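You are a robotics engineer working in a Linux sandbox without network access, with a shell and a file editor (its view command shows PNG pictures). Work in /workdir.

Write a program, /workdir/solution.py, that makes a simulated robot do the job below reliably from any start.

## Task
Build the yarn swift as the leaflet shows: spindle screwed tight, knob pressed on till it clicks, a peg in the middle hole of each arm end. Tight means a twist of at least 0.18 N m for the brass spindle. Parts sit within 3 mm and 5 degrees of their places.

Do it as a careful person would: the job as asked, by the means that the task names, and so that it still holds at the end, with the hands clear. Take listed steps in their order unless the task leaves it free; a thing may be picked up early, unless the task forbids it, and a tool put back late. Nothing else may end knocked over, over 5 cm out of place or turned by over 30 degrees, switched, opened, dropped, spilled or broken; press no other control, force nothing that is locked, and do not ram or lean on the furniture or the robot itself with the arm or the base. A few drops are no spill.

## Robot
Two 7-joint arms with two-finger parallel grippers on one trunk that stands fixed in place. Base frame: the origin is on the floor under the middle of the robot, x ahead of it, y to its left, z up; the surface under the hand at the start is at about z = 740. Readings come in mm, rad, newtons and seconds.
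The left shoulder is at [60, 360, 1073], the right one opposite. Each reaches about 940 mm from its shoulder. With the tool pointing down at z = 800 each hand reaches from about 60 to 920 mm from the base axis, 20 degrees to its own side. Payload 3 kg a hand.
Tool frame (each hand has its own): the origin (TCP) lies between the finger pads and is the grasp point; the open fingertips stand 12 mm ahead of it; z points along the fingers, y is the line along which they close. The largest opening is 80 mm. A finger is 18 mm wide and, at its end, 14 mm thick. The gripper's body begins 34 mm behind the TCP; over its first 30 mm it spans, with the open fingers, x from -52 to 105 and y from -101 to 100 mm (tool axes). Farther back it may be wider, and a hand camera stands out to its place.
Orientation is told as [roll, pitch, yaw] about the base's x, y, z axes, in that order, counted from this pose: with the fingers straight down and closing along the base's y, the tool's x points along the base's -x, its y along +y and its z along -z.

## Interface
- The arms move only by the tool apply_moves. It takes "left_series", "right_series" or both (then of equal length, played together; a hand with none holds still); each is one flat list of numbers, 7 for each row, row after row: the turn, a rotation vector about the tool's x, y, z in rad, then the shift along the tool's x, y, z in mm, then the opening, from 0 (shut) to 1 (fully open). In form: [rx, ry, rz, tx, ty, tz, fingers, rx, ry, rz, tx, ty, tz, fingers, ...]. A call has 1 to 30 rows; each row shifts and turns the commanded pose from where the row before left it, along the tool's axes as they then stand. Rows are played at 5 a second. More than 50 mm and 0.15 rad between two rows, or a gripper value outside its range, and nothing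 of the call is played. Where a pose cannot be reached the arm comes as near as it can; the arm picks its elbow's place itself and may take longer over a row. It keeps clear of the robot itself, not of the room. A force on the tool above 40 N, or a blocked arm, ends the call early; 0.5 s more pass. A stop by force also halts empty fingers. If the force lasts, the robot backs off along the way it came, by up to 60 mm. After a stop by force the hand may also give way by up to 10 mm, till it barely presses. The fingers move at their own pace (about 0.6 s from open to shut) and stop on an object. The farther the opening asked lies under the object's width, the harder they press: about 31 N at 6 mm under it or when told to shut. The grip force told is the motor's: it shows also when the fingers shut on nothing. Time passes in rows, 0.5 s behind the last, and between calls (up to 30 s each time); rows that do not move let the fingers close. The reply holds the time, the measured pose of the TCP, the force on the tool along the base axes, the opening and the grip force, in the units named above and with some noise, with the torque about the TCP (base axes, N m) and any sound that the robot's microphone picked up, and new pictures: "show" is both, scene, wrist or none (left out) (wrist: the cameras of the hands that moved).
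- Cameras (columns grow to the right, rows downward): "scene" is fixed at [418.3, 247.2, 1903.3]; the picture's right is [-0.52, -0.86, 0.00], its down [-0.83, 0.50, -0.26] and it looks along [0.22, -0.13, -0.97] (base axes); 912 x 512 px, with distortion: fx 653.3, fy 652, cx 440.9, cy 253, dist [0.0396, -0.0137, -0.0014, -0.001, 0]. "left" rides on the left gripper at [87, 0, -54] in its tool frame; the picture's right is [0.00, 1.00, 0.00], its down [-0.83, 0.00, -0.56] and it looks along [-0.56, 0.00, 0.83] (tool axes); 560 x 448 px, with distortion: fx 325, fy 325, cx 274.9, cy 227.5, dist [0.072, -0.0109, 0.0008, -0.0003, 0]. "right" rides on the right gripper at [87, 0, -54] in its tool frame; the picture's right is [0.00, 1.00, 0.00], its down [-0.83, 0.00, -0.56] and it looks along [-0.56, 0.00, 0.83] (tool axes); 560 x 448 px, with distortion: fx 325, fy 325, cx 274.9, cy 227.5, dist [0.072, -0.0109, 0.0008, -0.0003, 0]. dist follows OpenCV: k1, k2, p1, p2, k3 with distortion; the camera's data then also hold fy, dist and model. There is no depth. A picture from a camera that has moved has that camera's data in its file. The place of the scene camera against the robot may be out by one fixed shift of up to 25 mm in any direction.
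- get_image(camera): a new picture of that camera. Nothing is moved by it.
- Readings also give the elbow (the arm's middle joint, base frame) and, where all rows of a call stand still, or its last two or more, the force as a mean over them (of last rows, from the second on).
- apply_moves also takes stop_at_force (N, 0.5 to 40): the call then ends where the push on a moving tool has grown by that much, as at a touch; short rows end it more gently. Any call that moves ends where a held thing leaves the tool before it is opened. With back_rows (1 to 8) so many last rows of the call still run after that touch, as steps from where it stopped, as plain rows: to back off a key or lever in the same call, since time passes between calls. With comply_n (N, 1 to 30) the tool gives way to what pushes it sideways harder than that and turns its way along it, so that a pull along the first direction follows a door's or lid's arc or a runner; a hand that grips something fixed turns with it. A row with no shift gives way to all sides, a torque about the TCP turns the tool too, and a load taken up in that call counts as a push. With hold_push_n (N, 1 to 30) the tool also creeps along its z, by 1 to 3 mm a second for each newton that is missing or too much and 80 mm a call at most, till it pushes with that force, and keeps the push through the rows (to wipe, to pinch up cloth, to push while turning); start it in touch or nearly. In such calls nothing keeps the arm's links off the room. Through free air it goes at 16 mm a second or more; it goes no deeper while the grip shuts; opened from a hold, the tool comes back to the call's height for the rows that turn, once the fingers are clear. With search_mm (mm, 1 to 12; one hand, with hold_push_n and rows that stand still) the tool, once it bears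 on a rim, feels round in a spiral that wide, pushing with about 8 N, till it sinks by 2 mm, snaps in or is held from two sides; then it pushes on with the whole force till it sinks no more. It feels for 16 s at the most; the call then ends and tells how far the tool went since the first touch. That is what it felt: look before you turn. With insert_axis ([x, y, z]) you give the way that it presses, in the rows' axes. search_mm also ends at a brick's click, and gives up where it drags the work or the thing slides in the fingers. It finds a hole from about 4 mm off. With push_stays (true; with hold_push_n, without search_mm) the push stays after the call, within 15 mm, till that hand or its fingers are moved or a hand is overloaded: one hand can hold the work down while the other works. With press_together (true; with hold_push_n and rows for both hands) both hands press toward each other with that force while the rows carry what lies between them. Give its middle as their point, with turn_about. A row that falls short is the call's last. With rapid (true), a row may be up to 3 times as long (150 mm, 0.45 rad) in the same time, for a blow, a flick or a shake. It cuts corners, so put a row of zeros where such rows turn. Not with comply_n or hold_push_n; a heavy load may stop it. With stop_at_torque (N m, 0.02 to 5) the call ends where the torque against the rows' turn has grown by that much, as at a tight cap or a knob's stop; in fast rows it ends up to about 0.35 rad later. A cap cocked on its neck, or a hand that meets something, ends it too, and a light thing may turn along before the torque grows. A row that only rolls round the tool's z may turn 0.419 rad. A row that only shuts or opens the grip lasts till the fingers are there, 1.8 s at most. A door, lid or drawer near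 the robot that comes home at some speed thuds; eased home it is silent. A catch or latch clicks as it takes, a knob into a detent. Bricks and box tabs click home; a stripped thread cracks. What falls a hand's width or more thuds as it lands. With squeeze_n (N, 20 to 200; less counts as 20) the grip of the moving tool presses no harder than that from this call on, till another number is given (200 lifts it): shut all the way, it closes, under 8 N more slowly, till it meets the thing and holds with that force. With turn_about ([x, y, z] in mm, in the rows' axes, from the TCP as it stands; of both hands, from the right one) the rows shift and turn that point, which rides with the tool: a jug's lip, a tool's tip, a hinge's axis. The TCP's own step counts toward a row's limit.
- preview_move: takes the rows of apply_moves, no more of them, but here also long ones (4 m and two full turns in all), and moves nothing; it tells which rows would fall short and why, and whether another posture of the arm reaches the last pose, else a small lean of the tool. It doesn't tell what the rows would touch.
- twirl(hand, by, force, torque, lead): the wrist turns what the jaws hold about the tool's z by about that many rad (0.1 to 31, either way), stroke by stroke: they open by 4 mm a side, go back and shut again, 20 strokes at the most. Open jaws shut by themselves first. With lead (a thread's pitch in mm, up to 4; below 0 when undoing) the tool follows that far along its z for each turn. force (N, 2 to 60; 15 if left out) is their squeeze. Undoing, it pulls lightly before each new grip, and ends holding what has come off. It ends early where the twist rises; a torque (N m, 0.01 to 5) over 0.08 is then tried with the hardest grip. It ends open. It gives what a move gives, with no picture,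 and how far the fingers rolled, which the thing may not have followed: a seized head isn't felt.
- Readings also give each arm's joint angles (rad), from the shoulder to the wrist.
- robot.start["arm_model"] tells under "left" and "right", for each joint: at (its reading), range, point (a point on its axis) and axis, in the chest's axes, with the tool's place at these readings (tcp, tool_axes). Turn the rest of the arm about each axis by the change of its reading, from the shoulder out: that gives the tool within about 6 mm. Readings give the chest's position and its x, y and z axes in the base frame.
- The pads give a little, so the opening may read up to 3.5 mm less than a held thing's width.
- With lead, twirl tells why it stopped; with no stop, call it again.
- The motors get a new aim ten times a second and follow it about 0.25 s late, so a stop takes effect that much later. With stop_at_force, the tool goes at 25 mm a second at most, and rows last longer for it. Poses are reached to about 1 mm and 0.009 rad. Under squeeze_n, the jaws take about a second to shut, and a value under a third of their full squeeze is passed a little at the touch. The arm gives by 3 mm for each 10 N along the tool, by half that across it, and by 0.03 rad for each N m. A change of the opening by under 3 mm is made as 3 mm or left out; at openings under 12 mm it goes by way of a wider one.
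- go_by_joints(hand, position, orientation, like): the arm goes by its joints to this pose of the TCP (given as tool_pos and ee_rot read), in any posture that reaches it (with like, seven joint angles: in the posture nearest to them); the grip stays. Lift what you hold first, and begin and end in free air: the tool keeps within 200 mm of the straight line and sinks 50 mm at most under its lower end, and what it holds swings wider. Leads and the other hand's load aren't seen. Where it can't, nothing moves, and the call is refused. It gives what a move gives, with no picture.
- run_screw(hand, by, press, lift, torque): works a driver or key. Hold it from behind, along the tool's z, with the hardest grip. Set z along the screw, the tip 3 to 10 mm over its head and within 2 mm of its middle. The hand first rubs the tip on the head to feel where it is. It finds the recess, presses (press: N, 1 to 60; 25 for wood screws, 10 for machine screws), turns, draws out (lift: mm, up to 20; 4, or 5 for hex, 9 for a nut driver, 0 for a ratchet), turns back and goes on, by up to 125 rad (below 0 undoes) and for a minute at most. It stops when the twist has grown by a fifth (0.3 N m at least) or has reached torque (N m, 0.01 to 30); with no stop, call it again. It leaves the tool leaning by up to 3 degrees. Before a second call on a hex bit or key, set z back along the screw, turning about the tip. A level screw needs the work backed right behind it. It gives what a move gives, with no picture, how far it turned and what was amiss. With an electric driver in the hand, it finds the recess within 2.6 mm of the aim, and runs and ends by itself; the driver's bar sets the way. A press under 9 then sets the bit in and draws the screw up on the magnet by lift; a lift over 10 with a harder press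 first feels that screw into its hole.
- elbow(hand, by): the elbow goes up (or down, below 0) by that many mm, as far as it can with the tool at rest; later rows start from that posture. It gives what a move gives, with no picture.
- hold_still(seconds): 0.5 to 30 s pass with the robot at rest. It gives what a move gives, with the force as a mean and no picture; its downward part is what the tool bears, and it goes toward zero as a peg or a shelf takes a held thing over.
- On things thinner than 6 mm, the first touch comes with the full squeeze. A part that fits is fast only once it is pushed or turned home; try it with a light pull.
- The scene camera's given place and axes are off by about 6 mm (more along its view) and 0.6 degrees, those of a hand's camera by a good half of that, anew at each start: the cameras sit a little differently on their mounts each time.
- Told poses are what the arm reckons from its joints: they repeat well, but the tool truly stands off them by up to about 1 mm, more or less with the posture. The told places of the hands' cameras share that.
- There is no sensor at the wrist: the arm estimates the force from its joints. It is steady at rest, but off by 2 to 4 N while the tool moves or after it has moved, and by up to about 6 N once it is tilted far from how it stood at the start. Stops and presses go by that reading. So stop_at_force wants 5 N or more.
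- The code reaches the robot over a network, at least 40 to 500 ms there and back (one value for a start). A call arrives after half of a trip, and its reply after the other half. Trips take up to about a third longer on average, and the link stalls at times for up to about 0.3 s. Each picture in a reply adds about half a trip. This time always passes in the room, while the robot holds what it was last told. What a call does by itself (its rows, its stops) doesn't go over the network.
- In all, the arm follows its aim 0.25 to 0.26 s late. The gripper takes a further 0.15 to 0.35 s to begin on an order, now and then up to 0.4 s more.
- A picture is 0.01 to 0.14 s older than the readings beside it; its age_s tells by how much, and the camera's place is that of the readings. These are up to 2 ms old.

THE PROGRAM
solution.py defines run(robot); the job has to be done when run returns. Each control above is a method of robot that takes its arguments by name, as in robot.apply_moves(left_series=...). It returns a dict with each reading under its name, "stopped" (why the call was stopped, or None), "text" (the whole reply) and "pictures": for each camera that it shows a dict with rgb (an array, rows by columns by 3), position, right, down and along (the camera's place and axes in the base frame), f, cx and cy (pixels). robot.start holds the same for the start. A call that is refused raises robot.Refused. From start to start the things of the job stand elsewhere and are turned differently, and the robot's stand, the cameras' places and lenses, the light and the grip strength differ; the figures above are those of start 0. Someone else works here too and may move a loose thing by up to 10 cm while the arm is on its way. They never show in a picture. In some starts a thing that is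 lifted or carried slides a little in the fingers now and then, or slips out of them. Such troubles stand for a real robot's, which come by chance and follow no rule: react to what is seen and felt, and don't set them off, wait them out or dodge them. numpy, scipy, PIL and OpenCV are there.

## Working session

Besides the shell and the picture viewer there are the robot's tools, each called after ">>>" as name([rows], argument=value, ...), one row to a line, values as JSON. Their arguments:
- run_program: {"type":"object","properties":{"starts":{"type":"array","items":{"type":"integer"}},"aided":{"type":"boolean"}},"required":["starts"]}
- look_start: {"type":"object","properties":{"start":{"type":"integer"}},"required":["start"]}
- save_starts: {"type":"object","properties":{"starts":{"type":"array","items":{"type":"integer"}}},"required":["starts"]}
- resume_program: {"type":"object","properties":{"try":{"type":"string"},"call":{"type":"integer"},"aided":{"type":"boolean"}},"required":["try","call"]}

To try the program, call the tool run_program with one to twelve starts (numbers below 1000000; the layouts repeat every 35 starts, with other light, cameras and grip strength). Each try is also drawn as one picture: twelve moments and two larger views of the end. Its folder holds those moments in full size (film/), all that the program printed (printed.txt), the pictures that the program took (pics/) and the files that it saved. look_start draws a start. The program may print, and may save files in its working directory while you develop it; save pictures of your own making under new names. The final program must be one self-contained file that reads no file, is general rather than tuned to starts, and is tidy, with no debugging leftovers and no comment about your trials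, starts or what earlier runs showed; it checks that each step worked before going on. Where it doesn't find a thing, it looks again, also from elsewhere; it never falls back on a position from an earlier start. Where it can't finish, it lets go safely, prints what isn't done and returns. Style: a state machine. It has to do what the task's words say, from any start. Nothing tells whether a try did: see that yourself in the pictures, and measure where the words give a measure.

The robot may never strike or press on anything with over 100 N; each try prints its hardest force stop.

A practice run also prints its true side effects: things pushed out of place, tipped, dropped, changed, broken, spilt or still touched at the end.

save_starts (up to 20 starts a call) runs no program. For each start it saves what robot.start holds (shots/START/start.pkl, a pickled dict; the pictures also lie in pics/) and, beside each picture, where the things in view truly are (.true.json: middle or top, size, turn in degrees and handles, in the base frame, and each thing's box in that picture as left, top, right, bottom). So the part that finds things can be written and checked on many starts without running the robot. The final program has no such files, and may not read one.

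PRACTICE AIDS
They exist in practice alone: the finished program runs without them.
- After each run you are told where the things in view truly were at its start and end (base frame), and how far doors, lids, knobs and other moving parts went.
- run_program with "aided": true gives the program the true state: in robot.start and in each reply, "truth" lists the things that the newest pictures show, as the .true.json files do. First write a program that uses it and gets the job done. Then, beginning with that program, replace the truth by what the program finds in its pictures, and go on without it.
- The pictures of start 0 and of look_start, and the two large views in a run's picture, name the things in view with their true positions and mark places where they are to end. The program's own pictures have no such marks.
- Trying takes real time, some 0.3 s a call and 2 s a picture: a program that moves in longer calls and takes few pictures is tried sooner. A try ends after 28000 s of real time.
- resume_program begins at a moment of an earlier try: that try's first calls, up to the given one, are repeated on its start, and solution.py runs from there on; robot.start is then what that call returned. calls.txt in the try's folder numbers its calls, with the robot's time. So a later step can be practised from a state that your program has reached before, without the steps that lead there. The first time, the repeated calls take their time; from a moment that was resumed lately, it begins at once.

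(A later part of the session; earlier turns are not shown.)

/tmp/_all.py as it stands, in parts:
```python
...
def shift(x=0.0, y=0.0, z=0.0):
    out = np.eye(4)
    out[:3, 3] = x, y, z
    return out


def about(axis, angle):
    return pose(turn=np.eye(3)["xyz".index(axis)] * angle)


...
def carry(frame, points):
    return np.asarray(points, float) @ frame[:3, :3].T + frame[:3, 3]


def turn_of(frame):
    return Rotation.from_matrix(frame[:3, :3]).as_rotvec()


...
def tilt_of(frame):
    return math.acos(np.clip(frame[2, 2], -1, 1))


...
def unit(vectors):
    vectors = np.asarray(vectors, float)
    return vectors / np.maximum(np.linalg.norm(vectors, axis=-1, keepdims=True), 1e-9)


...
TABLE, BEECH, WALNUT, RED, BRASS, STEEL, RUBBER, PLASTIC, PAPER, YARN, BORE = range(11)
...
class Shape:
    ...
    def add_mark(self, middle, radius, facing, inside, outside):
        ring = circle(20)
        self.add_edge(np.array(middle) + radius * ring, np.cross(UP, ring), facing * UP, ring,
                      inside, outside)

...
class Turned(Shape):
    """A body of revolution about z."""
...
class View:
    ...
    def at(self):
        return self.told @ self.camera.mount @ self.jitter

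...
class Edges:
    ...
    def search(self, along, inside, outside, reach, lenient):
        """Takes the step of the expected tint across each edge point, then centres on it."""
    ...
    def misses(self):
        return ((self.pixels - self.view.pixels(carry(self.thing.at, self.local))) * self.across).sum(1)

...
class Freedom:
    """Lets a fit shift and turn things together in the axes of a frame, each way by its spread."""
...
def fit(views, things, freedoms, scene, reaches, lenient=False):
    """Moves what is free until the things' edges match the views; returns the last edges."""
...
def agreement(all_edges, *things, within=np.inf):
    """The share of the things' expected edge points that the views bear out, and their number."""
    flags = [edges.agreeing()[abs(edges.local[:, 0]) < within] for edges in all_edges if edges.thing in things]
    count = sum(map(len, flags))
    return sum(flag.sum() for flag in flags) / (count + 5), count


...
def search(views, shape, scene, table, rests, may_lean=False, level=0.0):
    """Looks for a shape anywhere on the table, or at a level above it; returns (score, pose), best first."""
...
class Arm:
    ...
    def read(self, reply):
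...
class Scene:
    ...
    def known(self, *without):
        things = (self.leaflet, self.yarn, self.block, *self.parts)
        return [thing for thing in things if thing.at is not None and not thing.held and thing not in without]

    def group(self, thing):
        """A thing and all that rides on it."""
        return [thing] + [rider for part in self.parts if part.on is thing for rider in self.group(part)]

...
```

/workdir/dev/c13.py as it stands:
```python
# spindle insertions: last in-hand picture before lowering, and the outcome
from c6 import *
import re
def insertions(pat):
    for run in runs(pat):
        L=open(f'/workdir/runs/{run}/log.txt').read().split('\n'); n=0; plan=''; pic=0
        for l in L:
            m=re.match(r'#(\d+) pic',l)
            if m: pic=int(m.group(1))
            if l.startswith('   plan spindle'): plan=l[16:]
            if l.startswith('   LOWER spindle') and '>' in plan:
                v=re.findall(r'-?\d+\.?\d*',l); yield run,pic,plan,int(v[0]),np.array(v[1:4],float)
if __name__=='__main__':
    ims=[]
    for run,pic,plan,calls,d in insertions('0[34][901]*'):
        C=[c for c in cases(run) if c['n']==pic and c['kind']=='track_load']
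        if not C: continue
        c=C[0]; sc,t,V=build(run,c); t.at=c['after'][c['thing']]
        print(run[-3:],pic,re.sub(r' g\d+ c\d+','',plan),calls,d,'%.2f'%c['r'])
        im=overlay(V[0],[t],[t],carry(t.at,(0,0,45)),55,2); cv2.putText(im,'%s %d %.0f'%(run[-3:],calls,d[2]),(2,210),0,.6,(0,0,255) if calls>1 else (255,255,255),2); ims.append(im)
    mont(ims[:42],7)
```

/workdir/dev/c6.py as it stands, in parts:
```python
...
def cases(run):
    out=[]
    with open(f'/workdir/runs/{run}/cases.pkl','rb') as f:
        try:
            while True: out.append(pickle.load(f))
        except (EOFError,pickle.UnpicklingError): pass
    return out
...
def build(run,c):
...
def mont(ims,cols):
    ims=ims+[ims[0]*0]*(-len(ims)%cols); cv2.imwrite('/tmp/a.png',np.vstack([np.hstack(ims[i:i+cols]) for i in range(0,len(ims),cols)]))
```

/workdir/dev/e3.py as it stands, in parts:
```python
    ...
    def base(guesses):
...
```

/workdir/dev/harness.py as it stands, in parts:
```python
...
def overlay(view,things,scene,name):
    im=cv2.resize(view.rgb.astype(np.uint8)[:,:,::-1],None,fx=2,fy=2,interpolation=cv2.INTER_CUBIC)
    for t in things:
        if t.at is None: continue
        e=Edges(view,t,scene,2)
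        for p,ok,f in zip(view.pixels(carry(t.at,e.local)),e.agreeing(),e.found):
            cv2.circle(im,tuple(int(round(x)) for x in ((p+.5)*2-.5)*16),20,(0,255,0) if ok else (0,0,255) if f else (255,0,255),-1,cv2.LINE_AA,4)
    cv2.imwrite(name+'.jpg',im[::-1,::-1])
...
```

```bash
cd /workdir/dev; cat > c15.py <<'E'
from c13 import *
def make(r,marks,z=61.7):
    S=Turned(BRASS, ([(3.8, -15.5), (3.8, 0)], STEEL),([(15.7, 0), (15.7, 4), (14, 4), (14, 28), (15.7, 28), (15.7, 32)], BRASS),([(r, 32), (r, z), (3.0, z+.8)], STEEL))
    for zz,rr,out in marks: S.add_mark((0,0,zz),rr,1,STEEL,out)
    return S
D=[]
for run,pic,plan,calls,d in insertions('0[34][901]*'):
    C=[c for c in cases(run) if c['n']<=pic and c['kind']=='track_load'][-2:]
    if C[-1]['n']==pic and 'l75' in plan: D.append((run,calls,d,[(c,*build(run,c)) for c in C]))
def est(c,sc,t,V,base,starts,spread,reaches,len_):
    frame=c['tool']@shift(z=3); res=[]
    for s0,a0 in starts:
        t.at=frame@about('y',s0)@inverse(frame)@base@shift(z=-a0)
        F=Freedom([t],spread,frame.copy()); F.moved[4]=s0
        E=fit(V,[t],[F],[*sc.known(),t],reaches,len_)
        m=np.concatenate([np.where(e.found,np.minimum(abs(e.misses()),1.5),1.5) for e in E])
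        res.append((np.mean(1-(m/1.5)**2),agreement(E,t)[0],t.at))
    return max(res,key=lambda r:r[0])
def trial(name,S,starts=((0,0),(.05,0),(.1,0)),spread=(1,.5,1,.003,.06,.003),reaches=(4,3,2),len_=False,show=False):
    out=[]; ims=[]
    for run,calls,d,CC in D:
        tips=[]; c1=CC[1][0]; inh=inverse(c1['tool'])@c1['after'][c1['thing']]
        for c,sc,t,V in CC:
            t.shape=S; base=c['tool']@inh; q,a,t.at=est(c,sc,t,V,base,starts,spread,reaches,len_)
            tip=carry(t.at,(0,0,-15.5))-carry(base,(0,0,-15.5)); tips.append(tip@unit(c['tool'][:3,2]*(1,1,0)))
        out.append((calls>1,*tips,q,a,tip[2]))
        if show: im=overlay(V[0],[t],[t],carry(t.at,(0,0,40)),55,2); cv2.putText(im,'%s %d %.1f %.1f'%(run[-3:],calls,tips[1],tip[2]),(2,15),0,.6,(0,0,255) if calls>1 else (255,255,255),2); ims.append(im)
    o=np.array(out,float); ok=o[o[:,0]==0]; print(name,'q%.2f a%.2f'%tuple(o[:,3:5].mean(0)),'ok mean %.2f sd %.2f max %.1f'%(ok[:,2].mean(),ok[:,2].std(),abs(ok[:,2]).max()),'rep %.2f'%(np.sqrt(np.mean((o[:,1]-o[:,2])**2)/2)),'miss',o[o[:,0]==1][:,2].round(1),'dz %.1f %.1f'%(ok[:,5].mean(),ok[:,5].std()),o[o[:,0]==1][:,5].round(1),flush=True)
    if show: mont(ims,7)
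if __name__=='__main__':
    T=[lambda: trial('old',make(3.9,[(62.5,3,STEEL)])),
    lambda: trial('rim',make(3.9,[(61.7,3.9,STEEL)])),
    lambda: trial('rim bore',make(3.9,[(61.7,3.9,BORE)])),
    lambda: trial('rim4 bore',make(4,[(61.7,4,BORE)])),
    lambda: trial('rim4.1 bore',make(4.1,[(61.7,4.1,BORE)])),
    lambda: trial('both4',make(4,[(61.7,4,BORE),(62.5,3,STEEL)])),
    lambda: trial('rim4 wide',make(4,[(61.7,4,BORE)]),starts=((0,0),),reaches=(10,5,3,2)),
    lambda: trial('rim4 wide 2',make(4,[(61.7,4,BORE)]),starts=((0,0),),reaches=(10,5,3,2),spread=(2,.5,1,.003,.06,.003))]
    for f in T[int(sys.argv[1])::2]: f()
E
export OMP_NUM_THREADS=1; python c15.py 0 > /tmp/1.txt 2>&1 & python c15.py 1 > /tmp/2.txt 2>&1; wait; cat /tmp/1.txt /tmp/2.txt
```

```text
old q0.63 a0.72 ok mean 0.38 sd 1.19 max 3.8 rep 0.54 miss [ 3.1  2.8  3.7  1.9  3.3  3.6  4.3 -0.7] dz 0.0 0.2 [-0.2  0.3  0.5 -0.4  0.2  0.3  0.4 -0.7]
rim bore q0.70 a0.81 ok mean 0.95 sd 1.60 max 6.0 rep 1.12 miss [ 3.3  3.1  3.5  1.9  3.1  3.9  4.4 -0.6] dz 0.2 0.3 [-0.2  0.6  0.3 -0.2  0.7  0.1  0.6 -0.9]
rim4.1 bore q0.73 a0.80 ok mean 0.81 sd 1.37 max 4.0 rep 0.97 miss [3.2 3.5 3.7 1.8 3.5 3.7 4.3 3. ] dz -0.4 0.2 [-0.8 -0.2  0.  -0.8 -0.1 -0.3 -0.1 -0.6]
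rim4 wide q0.72 a0.80 ok mean 0.73 sd 1.24 max 3.5 rep 0.73 miss [ 3.1  3.3  3.5  1.9  3.1  3.7  4.4 -0.8] dz -0.1 0.3 [-0.3  0.4  0.4 -0.4  0.5  0.1  0.5 -1.2]
rim q0.70 a0.81 ok mean 0.90 sd 1.26 max 3.4 rep 0.93 miss [ 3.3  3.1  3.5  1.9  3.1  3.9  4.5 -0.5] dz 0.2 0.3 [-0.2  0.6  0.2 -0.2  0.7  0.1  0.6 -0.3]
rim4 bore q0.74 a0.81 ok mean 0.67 sd 1.37 max 3.5 rep 1.00 miss [ 3.2  3.3  3.8  1.9  3.5  3.7  4.4 -0.7] dz -0.0 0.3 [-0.4  0.4  0.6 -0.4  0.4  0.1  0.4 -1. ]
both4 q0.70 a0.77 ok mean 0.62 sd 1.30 max 3.5 rep 1.01 miss [ 3.2  3.2  3.6  1.9  3.5  3.   4.3 -0.8] dz 0.0 0.3 [-0.3  0.3  0.6 -0.4  0.4  0.3  0.4 -1.1]
rim4 wide 2 q0.72 a0.79 ok mean 0.75 sd 1.29 max 3.5 rep 0.77 miss [ 2.   3.2  3.5  0.2  3.4  3.4  4.4 -1.1] dz -0.3 0.7 [ 0.1  0.6  0.2 -1.7  0.6 -0.1  0.5 -2.9]
```

```bash
cd /workdir/dev; OMP_NUM_THREADS=1 python - <<'E'
import sys; sys.argv=['x']
from c15 import *
trial('rim4 wide',make(4,[(61.7,4,BORE)]),starts=((0,0),),reaches=(10,5,3,2),show=True)
E
```

```text
rim4 wide q0.72 a0.80 ok mean 0.73 sd 1.24 max 3.5 rep 0.73 miss [ 3.1  3.3  3.5  1.9  3.1  3.7  4.4 -0.8] dz -0.1 0.3 [-0.3  0.4  0.4 -0.4  0.5  0.1  0.5 -1.2]
```

View /tmp/a.png

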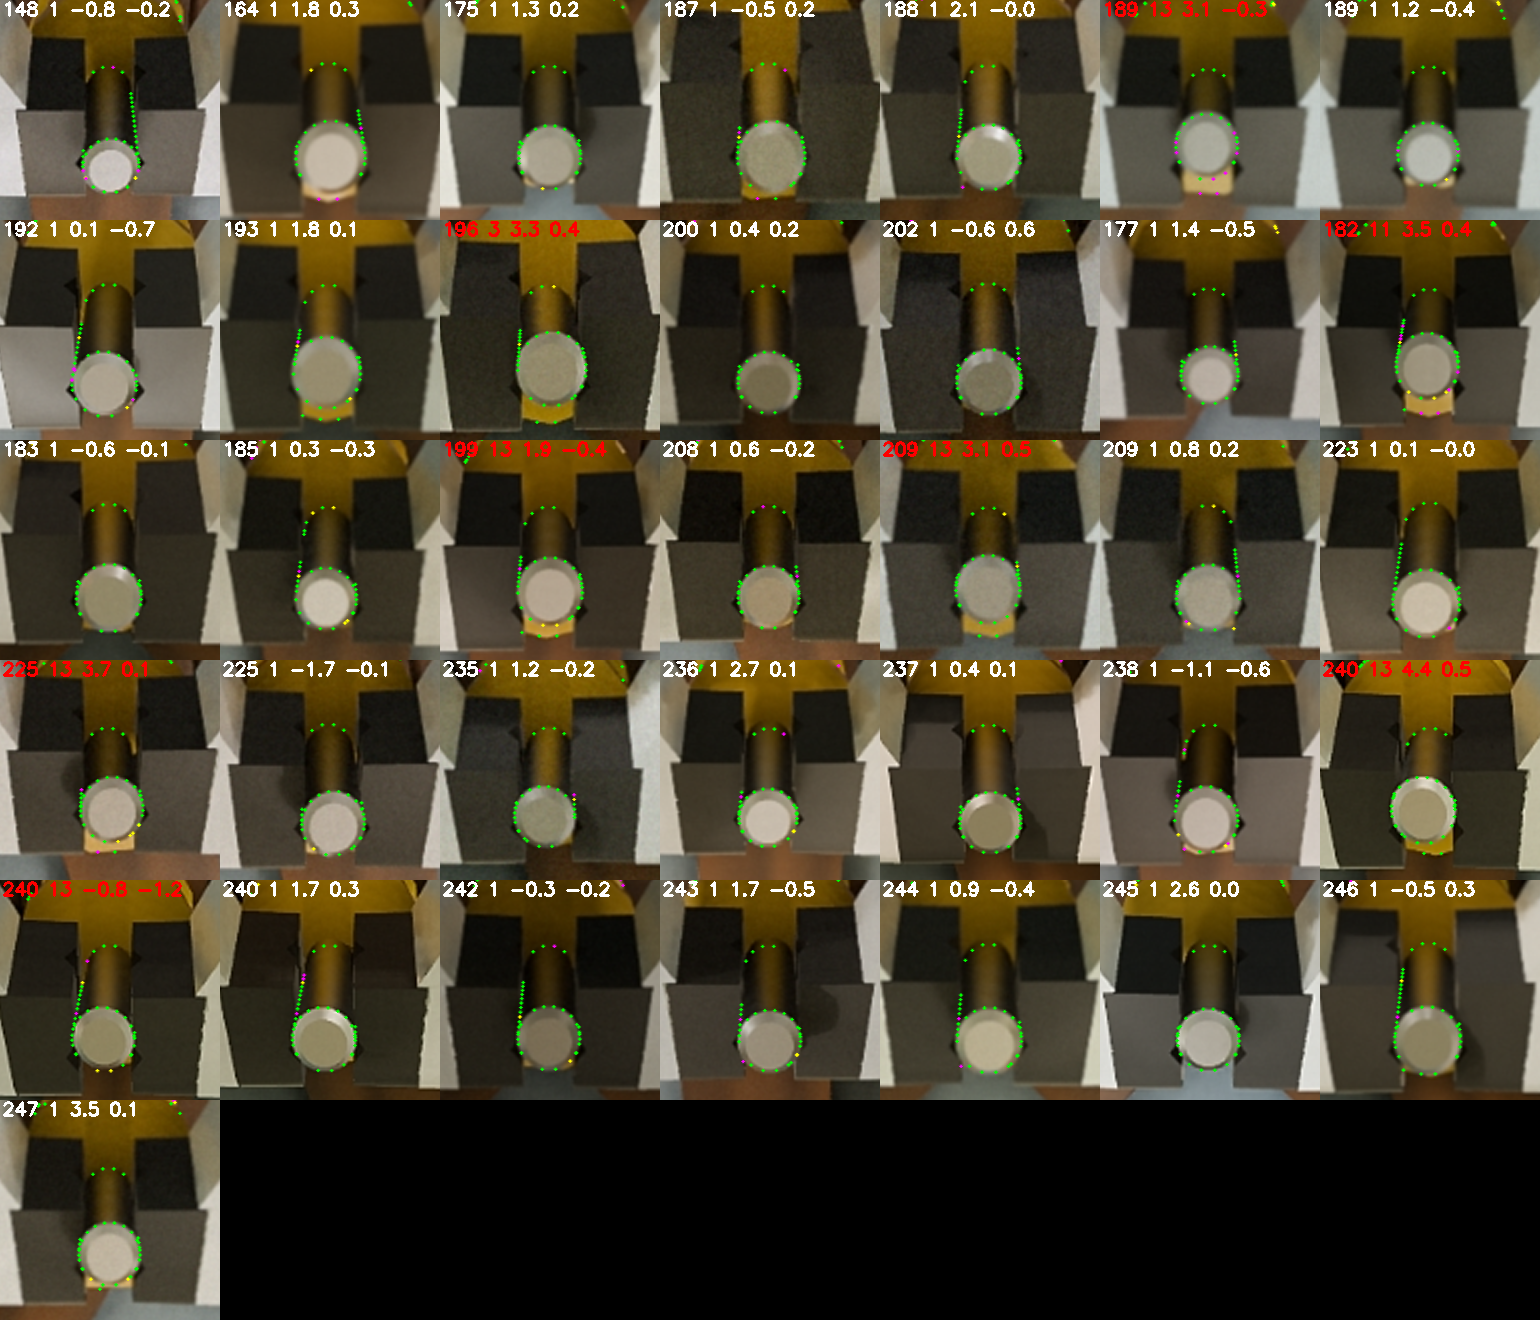

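```bash
cd /workdir/dev; OMP_NUM_THREADS=1 python - <<'E'
import sys; sys.argv=['x']
from c15 import *
S=make(4,[(61.7,4,BORE)]); ims=[]
for run,pic,plan,calls,d in insertions('0[34][901]*'):
    C=[c for c in cases(run) if c['n']<=pic and c['kind']=='track_load'][-3:]
    if C[-1]['n']!=pic or 'l75' not in plan: continue
    inh=inverse(C[2]['tool'])@C[2]['after'][C[2]['thing']]; o=[]
    for c in C:
        sc,t,V=build(run,c); t.shape=S; base=c['tool']@inh; q,a,t.at=est(c,sc,t,V,base,((0,0),(.05,0)),(1,.5,1,.003,.06,.003),(4,3,2),False)
        o.append(turn_of(inverse(c['tool'])@t.at@inverse(base)@c['tool'])[1])
        if calls>1 and c is not C[1]: ims.append(overlay(V[0],[],[t],carry(base,(0,0,40)),55,2))
    L=open(f'/workdir/runs/{run}/log.txt').read().split('\n')
    g=[l for l in L if l.startswith('#%d '%(C[0]['n']-3))][0]; e=[l for l in L if l.startswith('#%d '%(pic-1))][0]
    print(run[-3:],calls,np.round(o,3)*100,C[0]['tool'][:3,3].round(),re.search(r' w [\d.]+',g).group(),int(re.search(r' t(\d+)',e).group(1))-int(re.search(r' t(\d+)',g).group(1)),'%.1f'%np.degrees(tilt_of(C[0]['tool']@inh)), (inverse(inh))[:3,3].round(1))
mont(ims,8)
E
```

```text
148 1 [ 4.3 -0.1 -0.9] [ 686. -514.  818.]  w 7.5 13 90.2 [ 3.8 -0.4 48.7]
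164 1 [3.1 3.5 3.7] [ 844. -190.  819.]  w 7.2 13 90.0 [ 2.7 -0.2 49.6]
175 1 [3.4 2.8 2.5] [532. 108. 818.]  w 7.4 12 90.0 [ 2.5  0.1 49.1]
187 1 [ 0.2 -0.   0.5] [ 733. -276.  819.]  w 7.5 20 90.2 [ 3.4  0.3 48.1]
188 1 [ 4.4  0.1 -0.2] [ 759. -346.  819.]  w 7.5 14 90.1 [ 3.3  0.9 48.7]
189 13 [3.4 9.1 6.8] [ 588. -470.  818.]  w 7.5 16 90.2 [ 2.6  0.2 48.7]
189 1 [2.8 4.4 3.2] [ 534. -468.  818.]  w 7.5 14 90.6 [ 2.3 -0.1 49.4]
192 1 [0.8 0.4 5. ] [563. 159. 818.]  w 7.4 15 90.0 [ 3.5  0.5 48.9]
193 1 [0.8 3.5 3.6] [ 792. -358.  819.]  w 7.4 17 89.7 [ 2.8  1.  48.2]
196 3 [3.8 4.8 5.2] [ 616. -518.  818.]  w 7.3 17 90.0 [ 2.8  0.9 48.5]
200 1 [-0.3 -0.   0.2] [ 860. -318.  820.]  w 7.4 16 90.2 [ 3.   1.  48.2]
202 1 [ 0.3  0.2 -0.1] [615. 155. 819.]  w 7.4 15 89.9 [ 2.2 -0.3 49.5]
177 1 [4.7 1.6 1.7] [ 658. -429.  818.]  w 7.3 15 89.7 [ 3.2 -0.3 48.6]
182 11 [6.5 7.1 8.2] [ 792. -196.  819.]  w 7.3 11 90.0 [ 3.3  0.8 48.9]
183 1 [ 1.8  1.6 -1. ] [ 870. -399.  819.]  w 7.4 19 89.9 [ 3.3 -0.  48.4]
185 1 [0.9 2.2 1.5] [ 844. -209.  818.]  w 7.0 13 89.3 [ 3.1  1.5 48.4]
199 13 [4.7 5.5 4.4] [ 844. -194.  819.]  w 7.4 13 90.5 [ 1.9  1.  48. ]
208 1 [0.4 0.3 0.9] [ 685. -445.  818.]  w 7.4 12 89.9 [ 3.4 -0.1 48.4]
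209 13 [4.9 6.1 5.6] [502. -80. 819.]  w 7.6 12 89.6 [ 2.9 -0.2 49.8]
209 1 [2.9 0.3 1.9] [755. 134. 819.]  w 7.4 12 90.3 [ 3.   0.2 48.8]
223 1 [4.4 2.8 0.3] [ 756. -371.  818.]  w 7.5 16 89.6 [ 2.5  0.7 48.6]
225 13 [-0.4  5.8  6. ] [ 824. -204.  819.]  w 7.4 13 89.9 [ 3.7  0.3 49. ]
225 1 [ 2.5 -0.6 -1.6] [ 670. -132.  817.]  w 7.4 18 90.3 [ 2.9  0.2 47.8]
235 1 [1.2 2.9 3.3] [ 859. -316.  819.]  w 7.2 16 89.9 [ 3.3 -0.5 48.7]
236 1 [ 0.5  4.5 -0.3] [ 731. -351.  819.]  w 7.2 11 90.1 [ 2.8  0.4 49.3]
237 1 [0.  4.5 0.6] [611. 160. 818.]  w 7.4 14 90.8 [ 3.1 -0.2 47.9]
238 1 [ 3.   0.  -0.2] [603. 156. 818.]  w 7.5 14 90.3 [ 3.2  1.1 49.1]
240 13 [6.2 8.5 8.4] [ 844. -336.  818.]  w 7.2 16 90.6 [ 3.   0.1 48.8]
240 13 [0.7 0.9 1.6] [ 579. -444.  819.]  w 7.6 24 90.1 [ 3.6  0.2 48.8]
240 1 [-0.4 -0.2 -0. ] [ 709. -426.  818.]  w 7.6 15 89.7 [ 2.5  0.4 49. ]
242 1 [3.7 0.6 0.3] [ 507. -107.  818.]  w 7.4 12 90.0 [ 3.   0.4 49.3]
243 1 [-2.3  3.   2.9] [ 637. -111.  818.]  w 7.6 14 90.0 [ 3.4  0.9 48.7]
244 1 [0.5 2.  1.2] [711. 132. 818.]  w 7.5 13 89.9 [ 3.1  0.9 48.7]
245 1 [4.5 0.2 0.2] [531. 107. 817.]  w 7.6 12 90.2 [ 2.7 -0.  49.6]
246 1 [ 3.5 -0.6 -0.5] [ 589. -563.  818.]  w 7.6 24 89.7 [ 3.5  0.3 48.4]
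247 1 [3.8 5.3 5.3] [ 656. -429.  820.]  w 7.2 14 89.8 [ 2.8  0.3 48.4]
```

View /tmp/a.png

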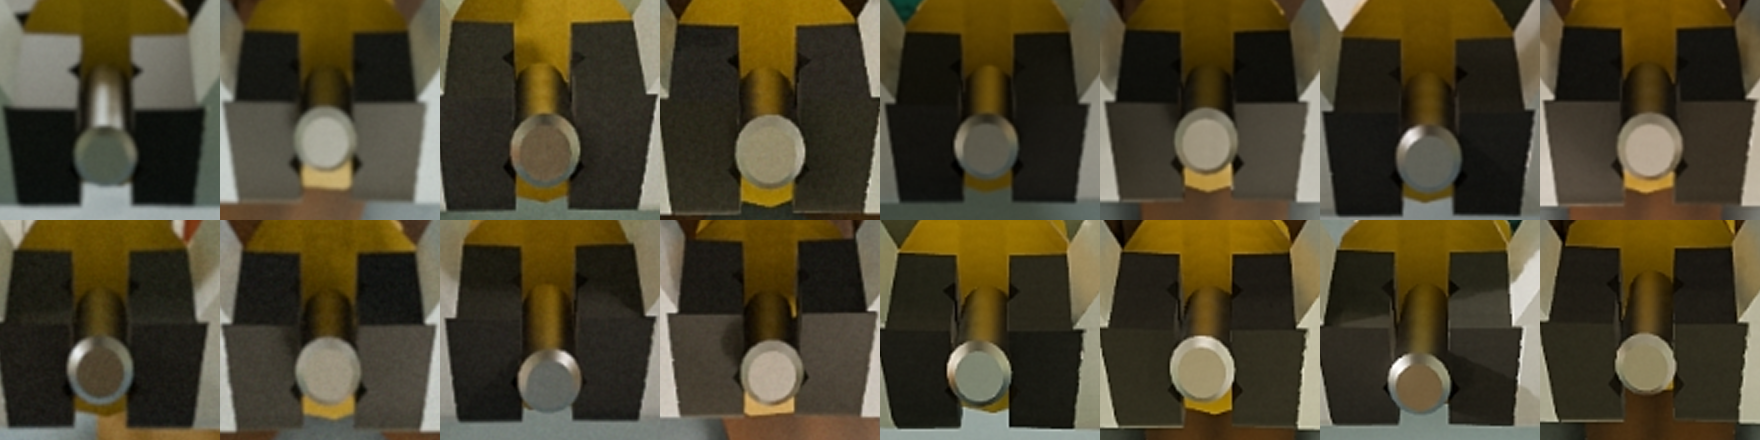

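```bash
cd /workdir/dev; grep -n '40 N\|above 40\|exceed' ../runs/041_start242/log.txt | cut -c1-300 | head -3; echo; ./ctx 041_start245 'stopped in its turn' 1 12 6 170; echo; ./ctx 041_start245 'fingers missed' 1 8 8 150; echo;  ./ctx 041_start244 'met something' 1 7 9 150
```

```text
78:#36 mv1 r  t84 [539.8 131.5 754.1] F [ 1.2  0.6 -0.7] M [-0.02  0.16  0.05] w 39.7 q [0.71 0.88 0.1 ] stopped in row 1 (right hand): the force on the tool passed its limit at 40 N (the readings are from after the stop); the commanded pose is now the measured one 

#124 mv13 r t268 [ 514.6 -269.9 793.3] F [ 1.4 1.6 -0.9] w 31.0 q [ 1.03 0.48 -0.71]
#125 mv1 r t269 [ 514.6 -269.9 793.3] F [ 1. 1.3 -1. ] w 43.9 q [ 1.02 0.48 -0.71]
#126 mv13 r t272 [ 514.4 -270.1 793.4] F [ 2.5 0. -2.6] w 43.9 q [-0.04 0.35 0.2 ]
#127 mv2 r t273 [ 514.4 -268.6 793.3] F [ 1.9 0.6 -1. ] w 43.9 q [-0.04 0.35 0.2 ]
#128 mv1 r t275 [ 514.4 -268.9 793.4] F [ 2.1 0.4 -0.9] w 31.0 q [-0.04 0.35 0.2 ]
#129 mv5 r t277 [ 514.7 -269.1 793.1] F [ 1.8 1.4 -0.4] w 31.0 q [ 0.39 0.35 -0.16]
#130 mv1 r t278 [ 514.8 -268.8 793.1] F [ 2.1 2.2 -1.8] w 43.9 q [ 0.39 0.35 -0.16]
#131 mv5 r t280 [ 514.7 -268.8 793.2] F [ 0.8 1.8 -0.8] w 43.9 q [-0.03 0.35 0.19]
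#132 mv2 r t281 [ 514.9 -270. 792.9] F [ 0.1 2.2 -1.5] w 43.9 q [-0.03 0.35 0.19]
#133 mv1 r t283 [ 514.9 -269.5 793. ] F [ 0.2 2. -1.8] w 31.0 q [-0.03 0.35 0.18]
#134 mv3 r {hp16.0} t284 [ 515.1 -269. 792.8] F [-3.7 1.9 15.1] w 31.0 q [0.04 0.35 0.13]
#135 mv3 r {hp16.0} t286 [ 515.1 -269.1 792.5] F [ 0.1 1.3 -2.9] w 30.6 q [0.1 0.35 0.08] stopped in row 3: the force on the tool passed its limit at 40 N 
!! the right hand was stopped in its turn
== on_recover spindle
#136 mv1 r t287 [ 515.4 -269.1 792.4] F [ 2. -0.6 -4. ] w 40.7 q [0.1 0.35 0.08]
#137 mv7 r {sf15} t289 [ 515.7 -269.4 822.4] F [ 2.4 1.3 -2.9] w 40.7 q [0.08 0.26 0.11]
#138 mv3 r t290 [ 514.9 -268.6 863. ] F [ 0.9 1.5 -2.3] w 79.6 q [0.06 0.14 0.13]
== on_search spindle
#140 mv26 r t297 [ 538.1 -268.5 956. ] F [ 1.6 1.5 -3.2] w 79.6 q [ 0.2 0.25 -0.04]

 plan lower arm r(30,16|w32 l12 g10 c2) > r(30,16|w32 l12 g10 c2)
#204 mv12 l t403 [449.4 432.5 953.6] F [-0.3 0.2 0.5] w 79.9 q [ 0.13 -0.28 -0.33]
#205 mv30 r t410 [626. 171.4 887.2] F [ 1.8 1. -2.2] w 79.6 q [0.62 0.84 0.2 ]
#206 mv4 r t411 [632.2 191.9 824.6] F [ 1.1 -0.5 -0.5] w 79.6 q [0.64 1.02 0.2 ]
 track lower arm True 0.85/210 sup 0.84 vague 0.09 d [ 0.49 -1. 0. ] [ 0. 0. -0.05]
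#208 mv4 r t413 [633.1 190.5 825.6] F [ 2.4 -0.2 -1.5] w 51.5 q [0.64 1.02 0.2 ]
#209 mv15 r {sf10} t417 [633.1 190. 755. ] F [ 0.5 -0.4 -1.1] w 51.5 q [0.67 1.16 0.16]
#210 mv1 r t418 [633.1 189.9 755.1] F [ 0.5 -0.4 -1.1] w 0.0 q [0.67 1.16 0.16]
!! the fingers missed the lower arm
== on_recover lower arm
#211 mv1 r t419 [633.1 189.9 755.1] F [ 0.6 -0.4 -1. ] w 10.1 q [0.67 1.16 0.16]
#212 mv7 r {sf15} t422 [633. 190. 785.8] F [ 3.4 -0.3 -1.4] w 10.1 q [0.66 1.09 0.17]
#213 mv2 r t423 [633.3 189.9 824.5] F [ 2.1 -0.1 -1.4] w 79.9 q [0.65 1.01 0.19]
== on_search lower arm
#215 mv7 r t426 [636.7 202.2 957.3] F [ 3.4 0.3 -1. ] w 79.9 q [ 0.87 0.78 -0.06]
#217 mv23 r t431 [596.4 164.7 944.3] F [ 1. 0.1 -2. ] w 79.9 q [ 0.96 0.79 -0.28]
 track lower arm False 0.00/837 sup 0.0 vague 0.05 d [0. 0. 0.] [ 0. 0. -0.]

== on_choose spindle
== on_pick lower arm
 plan lower arm l(30,14|w32 l0 g10 c0) > l(30,14|w32 l0 g10 c0)
#161 mv12 l t312 [659.7 361.7 823.3] F [0.9 0.4 1. ] w 79.6 q [ 0.04 0.53 -0.05]
 track lower arm True 0.98/202 sup 0.98 vague 0.1 d [ 0.64 -0.06 0. ] [ 0. 0. -0.03]
#163 mv4 l t314 [662.1 361.1 824.7] F [0. 0.7 0.6] w 51.7 q [ 0.06 0.53 -0.06]
#164 mv15 l {sf10} t318 [662.6 361.5 770.6] F [-0.6 -1. 0.6] w 51.7 q [ 0.04 0.65 -0.04] stopped in row 14: FORCE
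!! the fingers met something on their way to the lower arm
== on_recover lower arm
#165 mv1 l t319 [662.6 361.5 770.4] F [-0.7 -0.4 1.1] w 61.6 q [ 0.04 0.65 -0.04]
#166 mv7 l {sf15} t321 [662.1 361.7 800. ] F [-0.7 0.1 -0.1] w 61.6 q [ 0.05 0.58 -0.05]
#167 mv3 l t322 [662.2 361.3 840.4] F [ 0.7 -0.7 0. ] w 79.6 q [ 0.05 0.5 -0.05]
== on_search lower arm
#169 mv7 l t325 [654.9 362.5 957.9] F [-2.3 0.6 2.1] w 79.6 q [ 0.04 0.57 -0.06]
#171 mv11 l t328 [593.5 298.1 944.8] F [1.2 0.3 1.7] w 79.6 q [ 0.26 0.14 -0.15]
 track lower arm False 0.05/834 sup 0.01 vague 0.05 d [0. 0. 0.] [ 0. 0. -0.]
 track upper arm True 0.96/690 sup 0.95 vague 0.06 d [ 0.04 -0.09 0. ] [0. 0. 0.05]
```

```bash
cd /workdir/dev; grep -n 'stopped in' ../runs/041_start242/log.txt | grep -v FORCE | cut -c1-330; ./ctx 041_start236 'slipped' 1 0 60 140 | grep -v '^#' | grep -v 'track \(peg\|block\|lower arm\|upper arm\|knob\|spindle\)'
```

```text
78:#36 mv1 r  t84 [539.8 131.5 754.1] F [ 1.2  0.6 -0.7] M [-0.02  0.16  0.05] w 39.7 q [0.71 0.88 0.1 ] stopped in row 1 (right hand): the force on the tool passed its limit at 40 N (the readings are from after the stop); the commanded pose is now the measured one 
398:#221 mv3 r {'hold_push_n': 10, 'insert_axis': [0.001999998666667056, 0.004999969166737709, 0.9999855000517083], 'search_mm': 3} t412 [533.5  75.1 830.6] F [ 0.  -0.4  1.4] M [ 0.02 -0.08  0.13] w 26.9 q [0.64 0.61 0.11] stopped in row 3 (right hand): it sank and bears again, or is held from two sides; the commanded pose is n
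!! the upper foot slipped out of the fingers
== on_recover upper foot
== on_search upper foot
 track lower foot True 0.86/535 sup 0.81 vague 0.06 d [-0.19 -0.24 0. ] [0. 0. 0.53]
 find upper foot [633. 181. 757. 11. -4. 142.] None 0.97/403
== on_choose upper foot
== on_pick lower foot
 plan lower foot r(-34,14|w40 l0 g10 c1) ~ r(-34,14|w40 l0 g10 c1)
 track lower foot True 0.93/156 sup 0.86 vague 0.09 d [0.43 0.83 0. ] [0. 0. 0.05]
 load lower foot 0.95 d(tool) [ 0.34 -0.59 -0.41] [-0.01 -0.28 -0.4 ]
== on_place lower foot
 plan lower foot r(-34,14|w40 l0 g10 c1) ~ r(-34,14|w40 l0 g10 c1)
 load lower foot 0.94 d(tool) [ 0.02 0.36 -0.23] [-0.01 0.03 -0.03]
 LOWER lower foot in 1 [-0.1 -0.2 0.5]
 track lower foot True 0.95/202 sup 0.94 vague 0.09 d [0.06 0.23 0. ] [0. 0. 0.05]
== on_choose lower foot
== on_pick upper foot
 plan upper foot r(34,14|w40 l9 g10 c2) > r(34,14|w40 l0 g6 c1)
 track upper foot False 0.00/96 sup 0.01 vague 0.12 d [0. 0. 0.] [-0. -0. -0.]
!! the upper foot is not where it was
== on_recover upper foot
== on_search upper foot
 find upper foot None
 find upper foot None
 track lower foot True 0.92/108 sup 0.93 vague 0.27 d [-0.06 -0.02 0. ] [0. 0. 0.22]
```

```bash
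cd /workdir/dev; ./ctx 041_start236 'not where it was' 1 0 110 140 | grep -v '^#' | grep -v 'track \(peg\|block\|lower arm\|upper arm\|knob\|spindle\)'; ls ../runs/041_start236/f*.jpg | head; ./ctx 041_start242 '#36 ' 1 6 4 150
```

```text
!! the upper foot is not where it was
== on_recover upper foot
== on_search upper foot
 find upper foot None
 find upper foot None
 track lower foot True 0.92/108 sup 0.93 vague 0.27 d [-0.06 -0.02 0. ] [0. 0. 0.22]
 find upper foot None
 pin None
 pin None
 find spindle [ 899. -180. 756. -55. 77. 55.] None 0.62/19
 track lower foot True 0.92/108 sup 0.93 vague 0.27 d [ 0.01 -0. 0. ] [0. 0. 0.01]
 find upper foot None
 track lower foot True 0.92/108 sup 0.93 vague 0.27 d [ 0. -0. 0.] [0. 0. 0.]
 find upper foot None
 track lower foot True 0.92/108 sup 0.93 vague 0.27 d [ 0. -0. 0.] [ 0. 0. -0.]
 find upper foot None
 track lower foot True 0.79/141 sup 0.69 vague 0.27 d [-0.04 -0.02 0. ] [ 0. 0. -0.17]
 find upper foot [ 890. -198. 747. -5. -23. 156.] None 0.83/132
== on_choose upper foot
== on_pick lower foot
 plan lower foot r(-34,14|w40 l0 g10 c1) ~ r(-34,14|w40 l0 g10 c1)
 track lower foot True 0.92/183 sup 0.82 vague 0.09 d [-0.05 0.25 0. ] [ 0. 0. -0.13]
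 load lower foot 0.93 d(tool) [ 0.59 -0.01 1.82] [ 0. 1.94 -0.05]
== on_place lower foot
 plan lower foot r(-34,14|w40 l0 g10 c1) ~ r(-34,14|w40 l0 g10 c1)
 load lower foot 0.93 d(tool) [-0.36 -0.47 -0.02] [-0.02 -0.04 -0.13]
 LOWER lower foot in 1 [ 0.4 -0.7 0.4]
 track lower foot True 0.97/202 sup 0.96 vague 0.09 d [ 0.81 -0.3 0. ] [ 0. 0. -0.47]
== on_choose lower foot
== on_pick upper foot
 plan None
== on_drag upper foot
 track upper foot False 0.45/132 sup 0.05 vague 0.16 d [0. 0. 0.] [ 0. -0. 0.]
!! the upper foot is not where it was
== on_recover upper foot
== on_search upper foot
../runs/041_start236/f064.jpg
../runs/041_start236/f095.jpg
../runs/041_start236/f112.jpg
../runs/041_start236/f149.jpg
../runs/041_start236/f184.jpg
../runs/041_start236/f220.jpg
../runs/041_start236/f292.jpg
../runs/041_start236/f328.jpg
== on_pick lower foot
 plan lower foot r(34,14|w40 l0 g10 c0) ~ r(34,14|w40 l0 g10 c0)
#32 mv18 r t78 [539.6 133.6 825.6] F [-0.4 -0.1 -1. ] w 80.0 q [0.71 0.74 0.1 ]
 track lower foot True 0.96/132 sup 0.97 vague 0.08 d [ 0.44 -0.37 0. ] [0. 0. 0.04]
#34 mv4 r t80 [539.7 132.2 823.6] F [0.2 0.8 1. ] w 60.2 q [0.71 0.74 0.1 ]
#35 mv14 r {sf10} t83 [539.8 132.6 754. ] F [1.2 0.3 0.7] w 60.2 q [0.71 0.89 0.1 ]
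#36 mv1 r t84 [539.8 131.5 754.1] F [ 1.2 0.6 -0.7] w 39.7 q [0.71 0.88 0.1 ] stopped in row 1: the force on the tool passed its limit at 40 N 
#37 mv6 r {sf25} t86 [539.7 131.6 779.7] F [ 0.7 0. -3.1] w 39.7 q [0.7 0.83 0.1 ]
#38 mv2 r t87 [540.1 132.9 813. ] F [ 0.2 0.8 -0.9] w 39.7 q [0.7 0.76 0.11]
 load lower foot 0.82 d(tool) [0.01 0.91 2.31] [-0.05 -0.25 0.57]
== on_place lower foot
```

```bash
cd /workdir/dev; python - <<'E'
import cv2,numpy as np,glob
d='/workdir/runs/041_start236/'
O=sorted(glob.glob(d+'[ol]0[67]*.jpg')); print([f[-8:] for f in O])
F=[d+'f064.jpg']+[f for f in O if int(f[-7:-4])>64][:4]+[d+'f112.jpg']
ims=[cv2.resize(cv2.imread(f),None,fx=.42,fy=.42,interpolation=cv2.INTER_AREA) for f in F]
for im,f in zip(ims,F): cv2.putText(im,f[-8:-4],(5,20),0,.7,(0,0,255),2)
cv2.imwrite('/tmp/a.png',np.vstack([np.hstack(ims[:3]),np.hstack(ims[3:6])]))
E
./ctx 041_start236 'not where it was' 2 0 60 140 | grep -v '^#' | grep -v 'track \(peg\|block\|lower arm\|upper arm\|knob\|spindle\)' | head -20
```

```text
['l073.jpg', 'l075.jpg', 'o064.jpg', 'o067.jpg']
!! the upper foot is not where it was
== on_recover upper foot
== on_search upper foot
 track upper foot True 0.71/448 sup 0.56 vague 0.09 d [-1.31 1.28 0. ] [ 0. 0.05 -0.15]
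== on_choose upper foot
== on_pick upper foot
 plan None
== on_drag upper foot
 track upper foot False 0.58/133 sup 0.39 vague 0.16 d [0. 0. 0.] [0. 0. 0.]
== on_search upper foot
 track upper foot False 0.16/466 sup 0.06 vague 0.08 d [0. 0. 0.] [ 0. 0. -0.]
 find upper foot [ 839. -217. 741. 0. 0. 154.] None 0.94/458
 pin 0.41
 pin 0.05
 find spindle [ 887. -172. 756. -77. 64. 77.] None 0.65/392
== on_choose upper foot
== on_pick upper foot
 plan upper foot r(-34,14|w40 l0 g10 c1) > r(-34,14|w40 l0 g6 c2)
 track upper foot True 0.97/150 sup 0.98 vague 0.09 d [-0.84 -0.22 0. ] [ 0. 0. -0.09]
 load upper foot 0.94 d(tool) [-0.27 -0.14 -0.26] [-0. -0.04 -0.04]Traceback (most recent call last):
  File "<stdin>", line 7, in <module>
    return _nx.concatenate(arrs, 0, dtype=dtype, casting=casting)
           ~~~~~~~~~~~~~~~^^^^^^^^^^^^^^^^^^^^^^^^^^^^^^^^^^^^^^^
ValueError: all the input array dimensions except for the concatenation axis must match exactly, but along dimension 1, the array at index 0 has size 1410 and the array at index 1 has size 940
```

View /tmp/a.png

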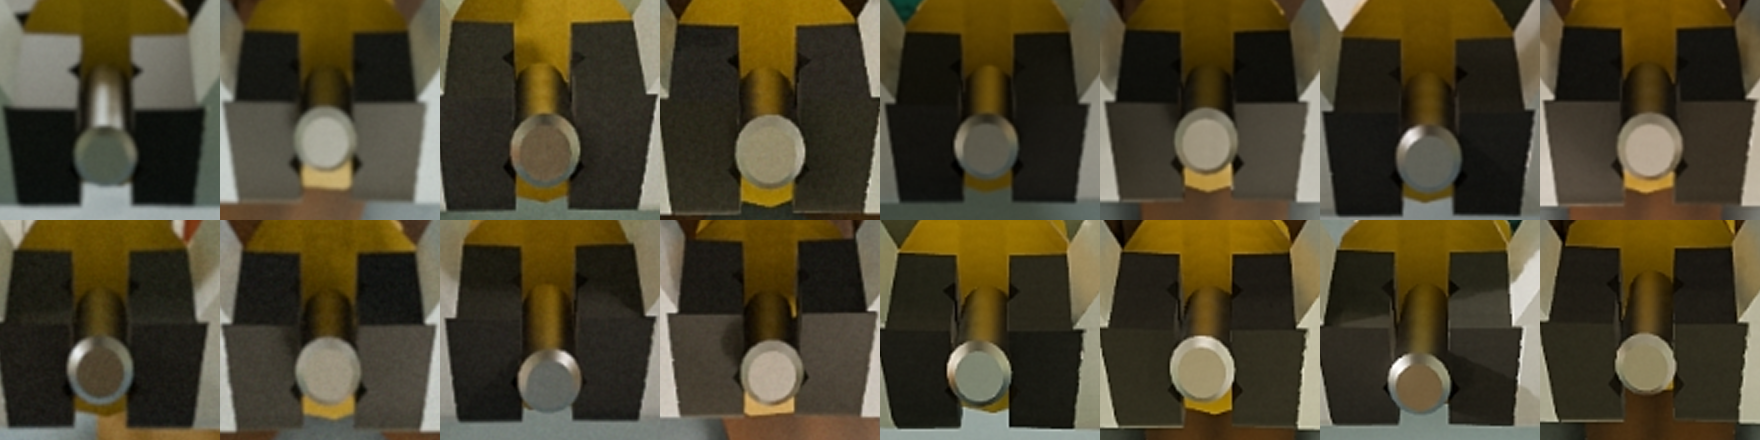

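```bash
cd /workdir; cat src/30_reach.py; sed -n 1,60p src/10_shapes.py
```

```text
# ---------------------------------------------------------------- reach and clearance

UPPER_ARM_LENGTH, FOREARM_LENGTH, FOREARM_KINK = 326.6, 392.8, 0.212
WRIST_BEHIND, WRIST_ASIDE = 207.0, 88.0
# Balls that enclose the wrist, with a margin: offsets along the forearm and along the hinge, and radius.
WRIST_BALLS = np.array([(0, 0, 66), (0, 70, 66), (-90, 85, 50), (-150, 10, 66)])


class Posture:
    """How an arm with its elbow up stands for each of a stack of tool poses."""

    def __init__(self, arm, tools):
        tools = np.asarray(tools).reshape(-1, 4, 4)
        fingers = tools[:, :3, 2]
        flange = tools[:, :3, 3] - WRIST_BEHIND * fingers
        self.wrist = flange
        for _ in range(3):
            line = self.wrist - arm.shoulder
            self.stretch = np.linalg.norm(line, axis=1)
            opposite = (FOREARM_LENGTH ** 2 + self.stretch ** 2 - UPPER_ARM_LENGTH ** 2) / (2 * FOREARM_LENGTH * self.stretch)
            dip = (np.arccos(np.clip(opposite, -1, 1)) + FOREARM_KINK - np.arcsin(line[:, 2] / self.stretch))[:, None]
            outward = unit(line * (1, 1, 0))
            self.forearm = np.cos(dip) * outward - np.sin(dip) * UP
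            aside = unit((self.forearm * fingers).sum(1, keepdims=True) * fingers - self.forearm)
            self.wrist = flange + WRIST_ASIDE * aside
        self.hinge = np.cross(fingers, aside)
        self.bend = (fingers * (-np.sin(dip) * outward - np.cos(dip) * UP)).sum(1)
        roll = -np.arctan2((aside * tools[:, :3, 1]).sum(1), (aside * tools[:, :3, 0]).sum(1))
        middle = arm.roll_range.mean()
        self.roll = middle + wrap(roll - middle)
        self.roll_left = np.ptp(arm.roll_range) / 2 - abs(self.roll - middle)

    def possible(self):
        """Whether work can be done there, with some reach to spare for corrections."""
        return (self.stretch < 717.5) & (self.stretch > 250) & (self.bend > 0.08) & (self.roll_left > 0.2)

    def passable(self):
        return (self.stretch < 721) & (self.stretch > 240) & (self.bend > 0.01) & (self.roll_left > 0.06)

    def strain(self):
        return (np.interp(self.stretch, (685, 705, 717), (0, 1, 5)) + np.clip(0.7 - self.roll_left, 0, None) * 3
                + np.clip(0.35 - self.bend, 0, None) * 5)


GRIPPER = Shape(PLASTIC, [box((-25, 25), (-104, 104), (-140, -31), PLASTIC),
                          box((-55, -20), (-19, 19), (-79, -41), PLASTIC),
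                          box((20, 116), (-19, 19), (-84, -44), PLASTIC),
                          Solid(np.r_[52 * circle(12) - 100 * UP, 52 * circle(12) - 295 * UP], PLASTIC)])


class Obstacles:
    """Points on everything that a hand, and what it holds, has to keep clear of."""

    def __init__(self, things, table):
        self.points = np.vstack([np.zeros((0, 3))] + [carry(thing.at, thing.shape.skin) for thing in things])
        self.table = table

    def clearance(self, things, within=12.0, floating=()):
        """The least gap from the things to the obstacles, the walls and the table."""
        least = within
        for thing in things:
            corners = carry(thing.at, thing.shape.corners)
            low, high = corners.min(0), corners.max(0)
            least = min(least, low[1] - self.table.right + 5, self.table.left - high[1] + 5)
            if thing not in floating:
                least = min(least, low[2] - self.table.z)
            near = self.points[((self.points > low - within) & (self.points < high + within)).all(1)]
            if len(near) and least > -2:
                least = min(least, thing.shape.gap_to(carry(inverse(thing.at), near), within).min())
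        return least

    def clear_of_arm(self, arm, tool):
        """Whether the wrist keeps well away from all this, and from where the other hand waits."""
        posture, radii = Posture(arm, tool), WRIST_BALLS[:, 2]
        middles = posture.wrist + WRIST_BALLS[:, :2] @ np.r_[posture.forearm, posture.hinge]
        tall = self.points[self.points[:, 2] > (middles[:, 2] - radii).min()]
        gaps = (middles[:, 2] - self.table.z, middles[:, 1] - self.table.right + 15, self.table.left + 15 - middles[:, 1],
                *np.linalg.norm(tall[:, None] - middles, axis=2))
        own = np.r_[middles, carry(tool, np.outer((0, -120, -260), UP))][:, :2]
        other = self.table.parking(-arm.side)[:2, 3]
        return (gaps > radii).all() and -arm.side * tool[1, 3] < 220 and np.linalg.norm(own - other, axis=1).min() > 215

    def room(self, arm, tool, width):
        """The widest gap beside each pad that a hand has at a grasp (0: none), and a cost of crowding."""
        body = self.clearance([Thing("gripper", GRIPPER, tool)])
        if body > 1 and self.clear_of_arm(arm, tool):
            for gap, margin, cost in ((10, 5, 0), (6, 3, 0.7), (3.5, 1.5, 2.5), (2, 0.7, 6)):
                fingers = fingers_at(tool, width + 2 * gap)
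                if lowest(fingers) < self.table.z + 1.5:
                    break
                if self.clearance(fingers, margin + 1, fingers) > margin:
                    return gap, cost + (12 - body) / 3
        return 0, np.inf


def gripper_at(tool, opening):
    return [Thing("gripper", GRIPPER, tool), *fingers_at(tool, opening)]


def lowest(things):
    return min(carry(thing.at, thing.shape.corners)[:, 2].min() for thing in things)

# ---------------------------------------------------------------- shapes

# Tint of each stuff against the table: log red/green, log green/blue, log brightness.
TABLE, BEECH, WALNUT, RED, BRASS, STEEL, RUBBER, PLASTIC, PAPER, YARN, BORE = range(11)
METALS = (BRASS, STEEL)
TINTS = np.array([[0, 0, 0], [0.27, 0.42, 0.15], [0.45, 0.5, -0.7], [0.75, 0.3, -0.1],
                  [0.25, 0.7, 0.2], [0.05, 0.1, 0.1], [0.08, 0.08, -1.2], [0.08, 0.08, 0.3],
                  [0.12, 0.12, 0.45], [-0.6, 0.05, -0.1], [0.3, 0.4, -2.5]])


class Solid:
    """A convex piece of a shape."""

    def __init__(self, corners, stuff):
        self.corners = np.array(corners, float)
        self.stuff = stuff
        hull = ConvexHull(self.corners)
        self.planes = np.unique(hull.equations.round(6), axis=0)
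        self.triangles = self.corners[hull.simplices]
        self.middle = self.corners.mean(0)
        self.radius = np.linalg.norm(self.corners - self.middle, axis=1).max()


def box(xs, ys, zs, stuff):
    return Solid(list(itertools.product(xs, ys, zs)), stuff)


def circle(count):
    angles = (np.arange(count) + 0.5) * 2 * PI / count
    return np.c_[np.cos(angles), np.sin(angles), np.zeros(count)]


class Shape:
    """Convex solids, and points along the edges that a picture may show.

    An edge point is a row: place, direction, the normals of its two faces, stuff inside and
    stuff outside.  The last is -1 unless the edge is a mark on a face, like a hole's rim.
    """

    def __init__(self, stuff, solids=()):
        self.stuff, self.solids = stuff, list(solids)
        self.edges = np.zeros((0, 14))
        self.flanks = np.zeros((0, 5))
        self.spins, self.rests, self.grasps, self.far_grasps = np.eye(4)[None], [], [], []
        self.play = np.zeros(6)

    @cached_property
    def corners(self):
        return np.vstack([solid.corners for solid in self.solids])

    @cached_property
    def core(self):
        """Points well inside the shape."""
        return np.vstack([solid.middle + share * (solid.corners - solid.middle)
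                          for solid in self.solids for share in (0.3, 0.6)])

    @cached_property
    def skin(self):
        """Points all over the shape's surface."""
```

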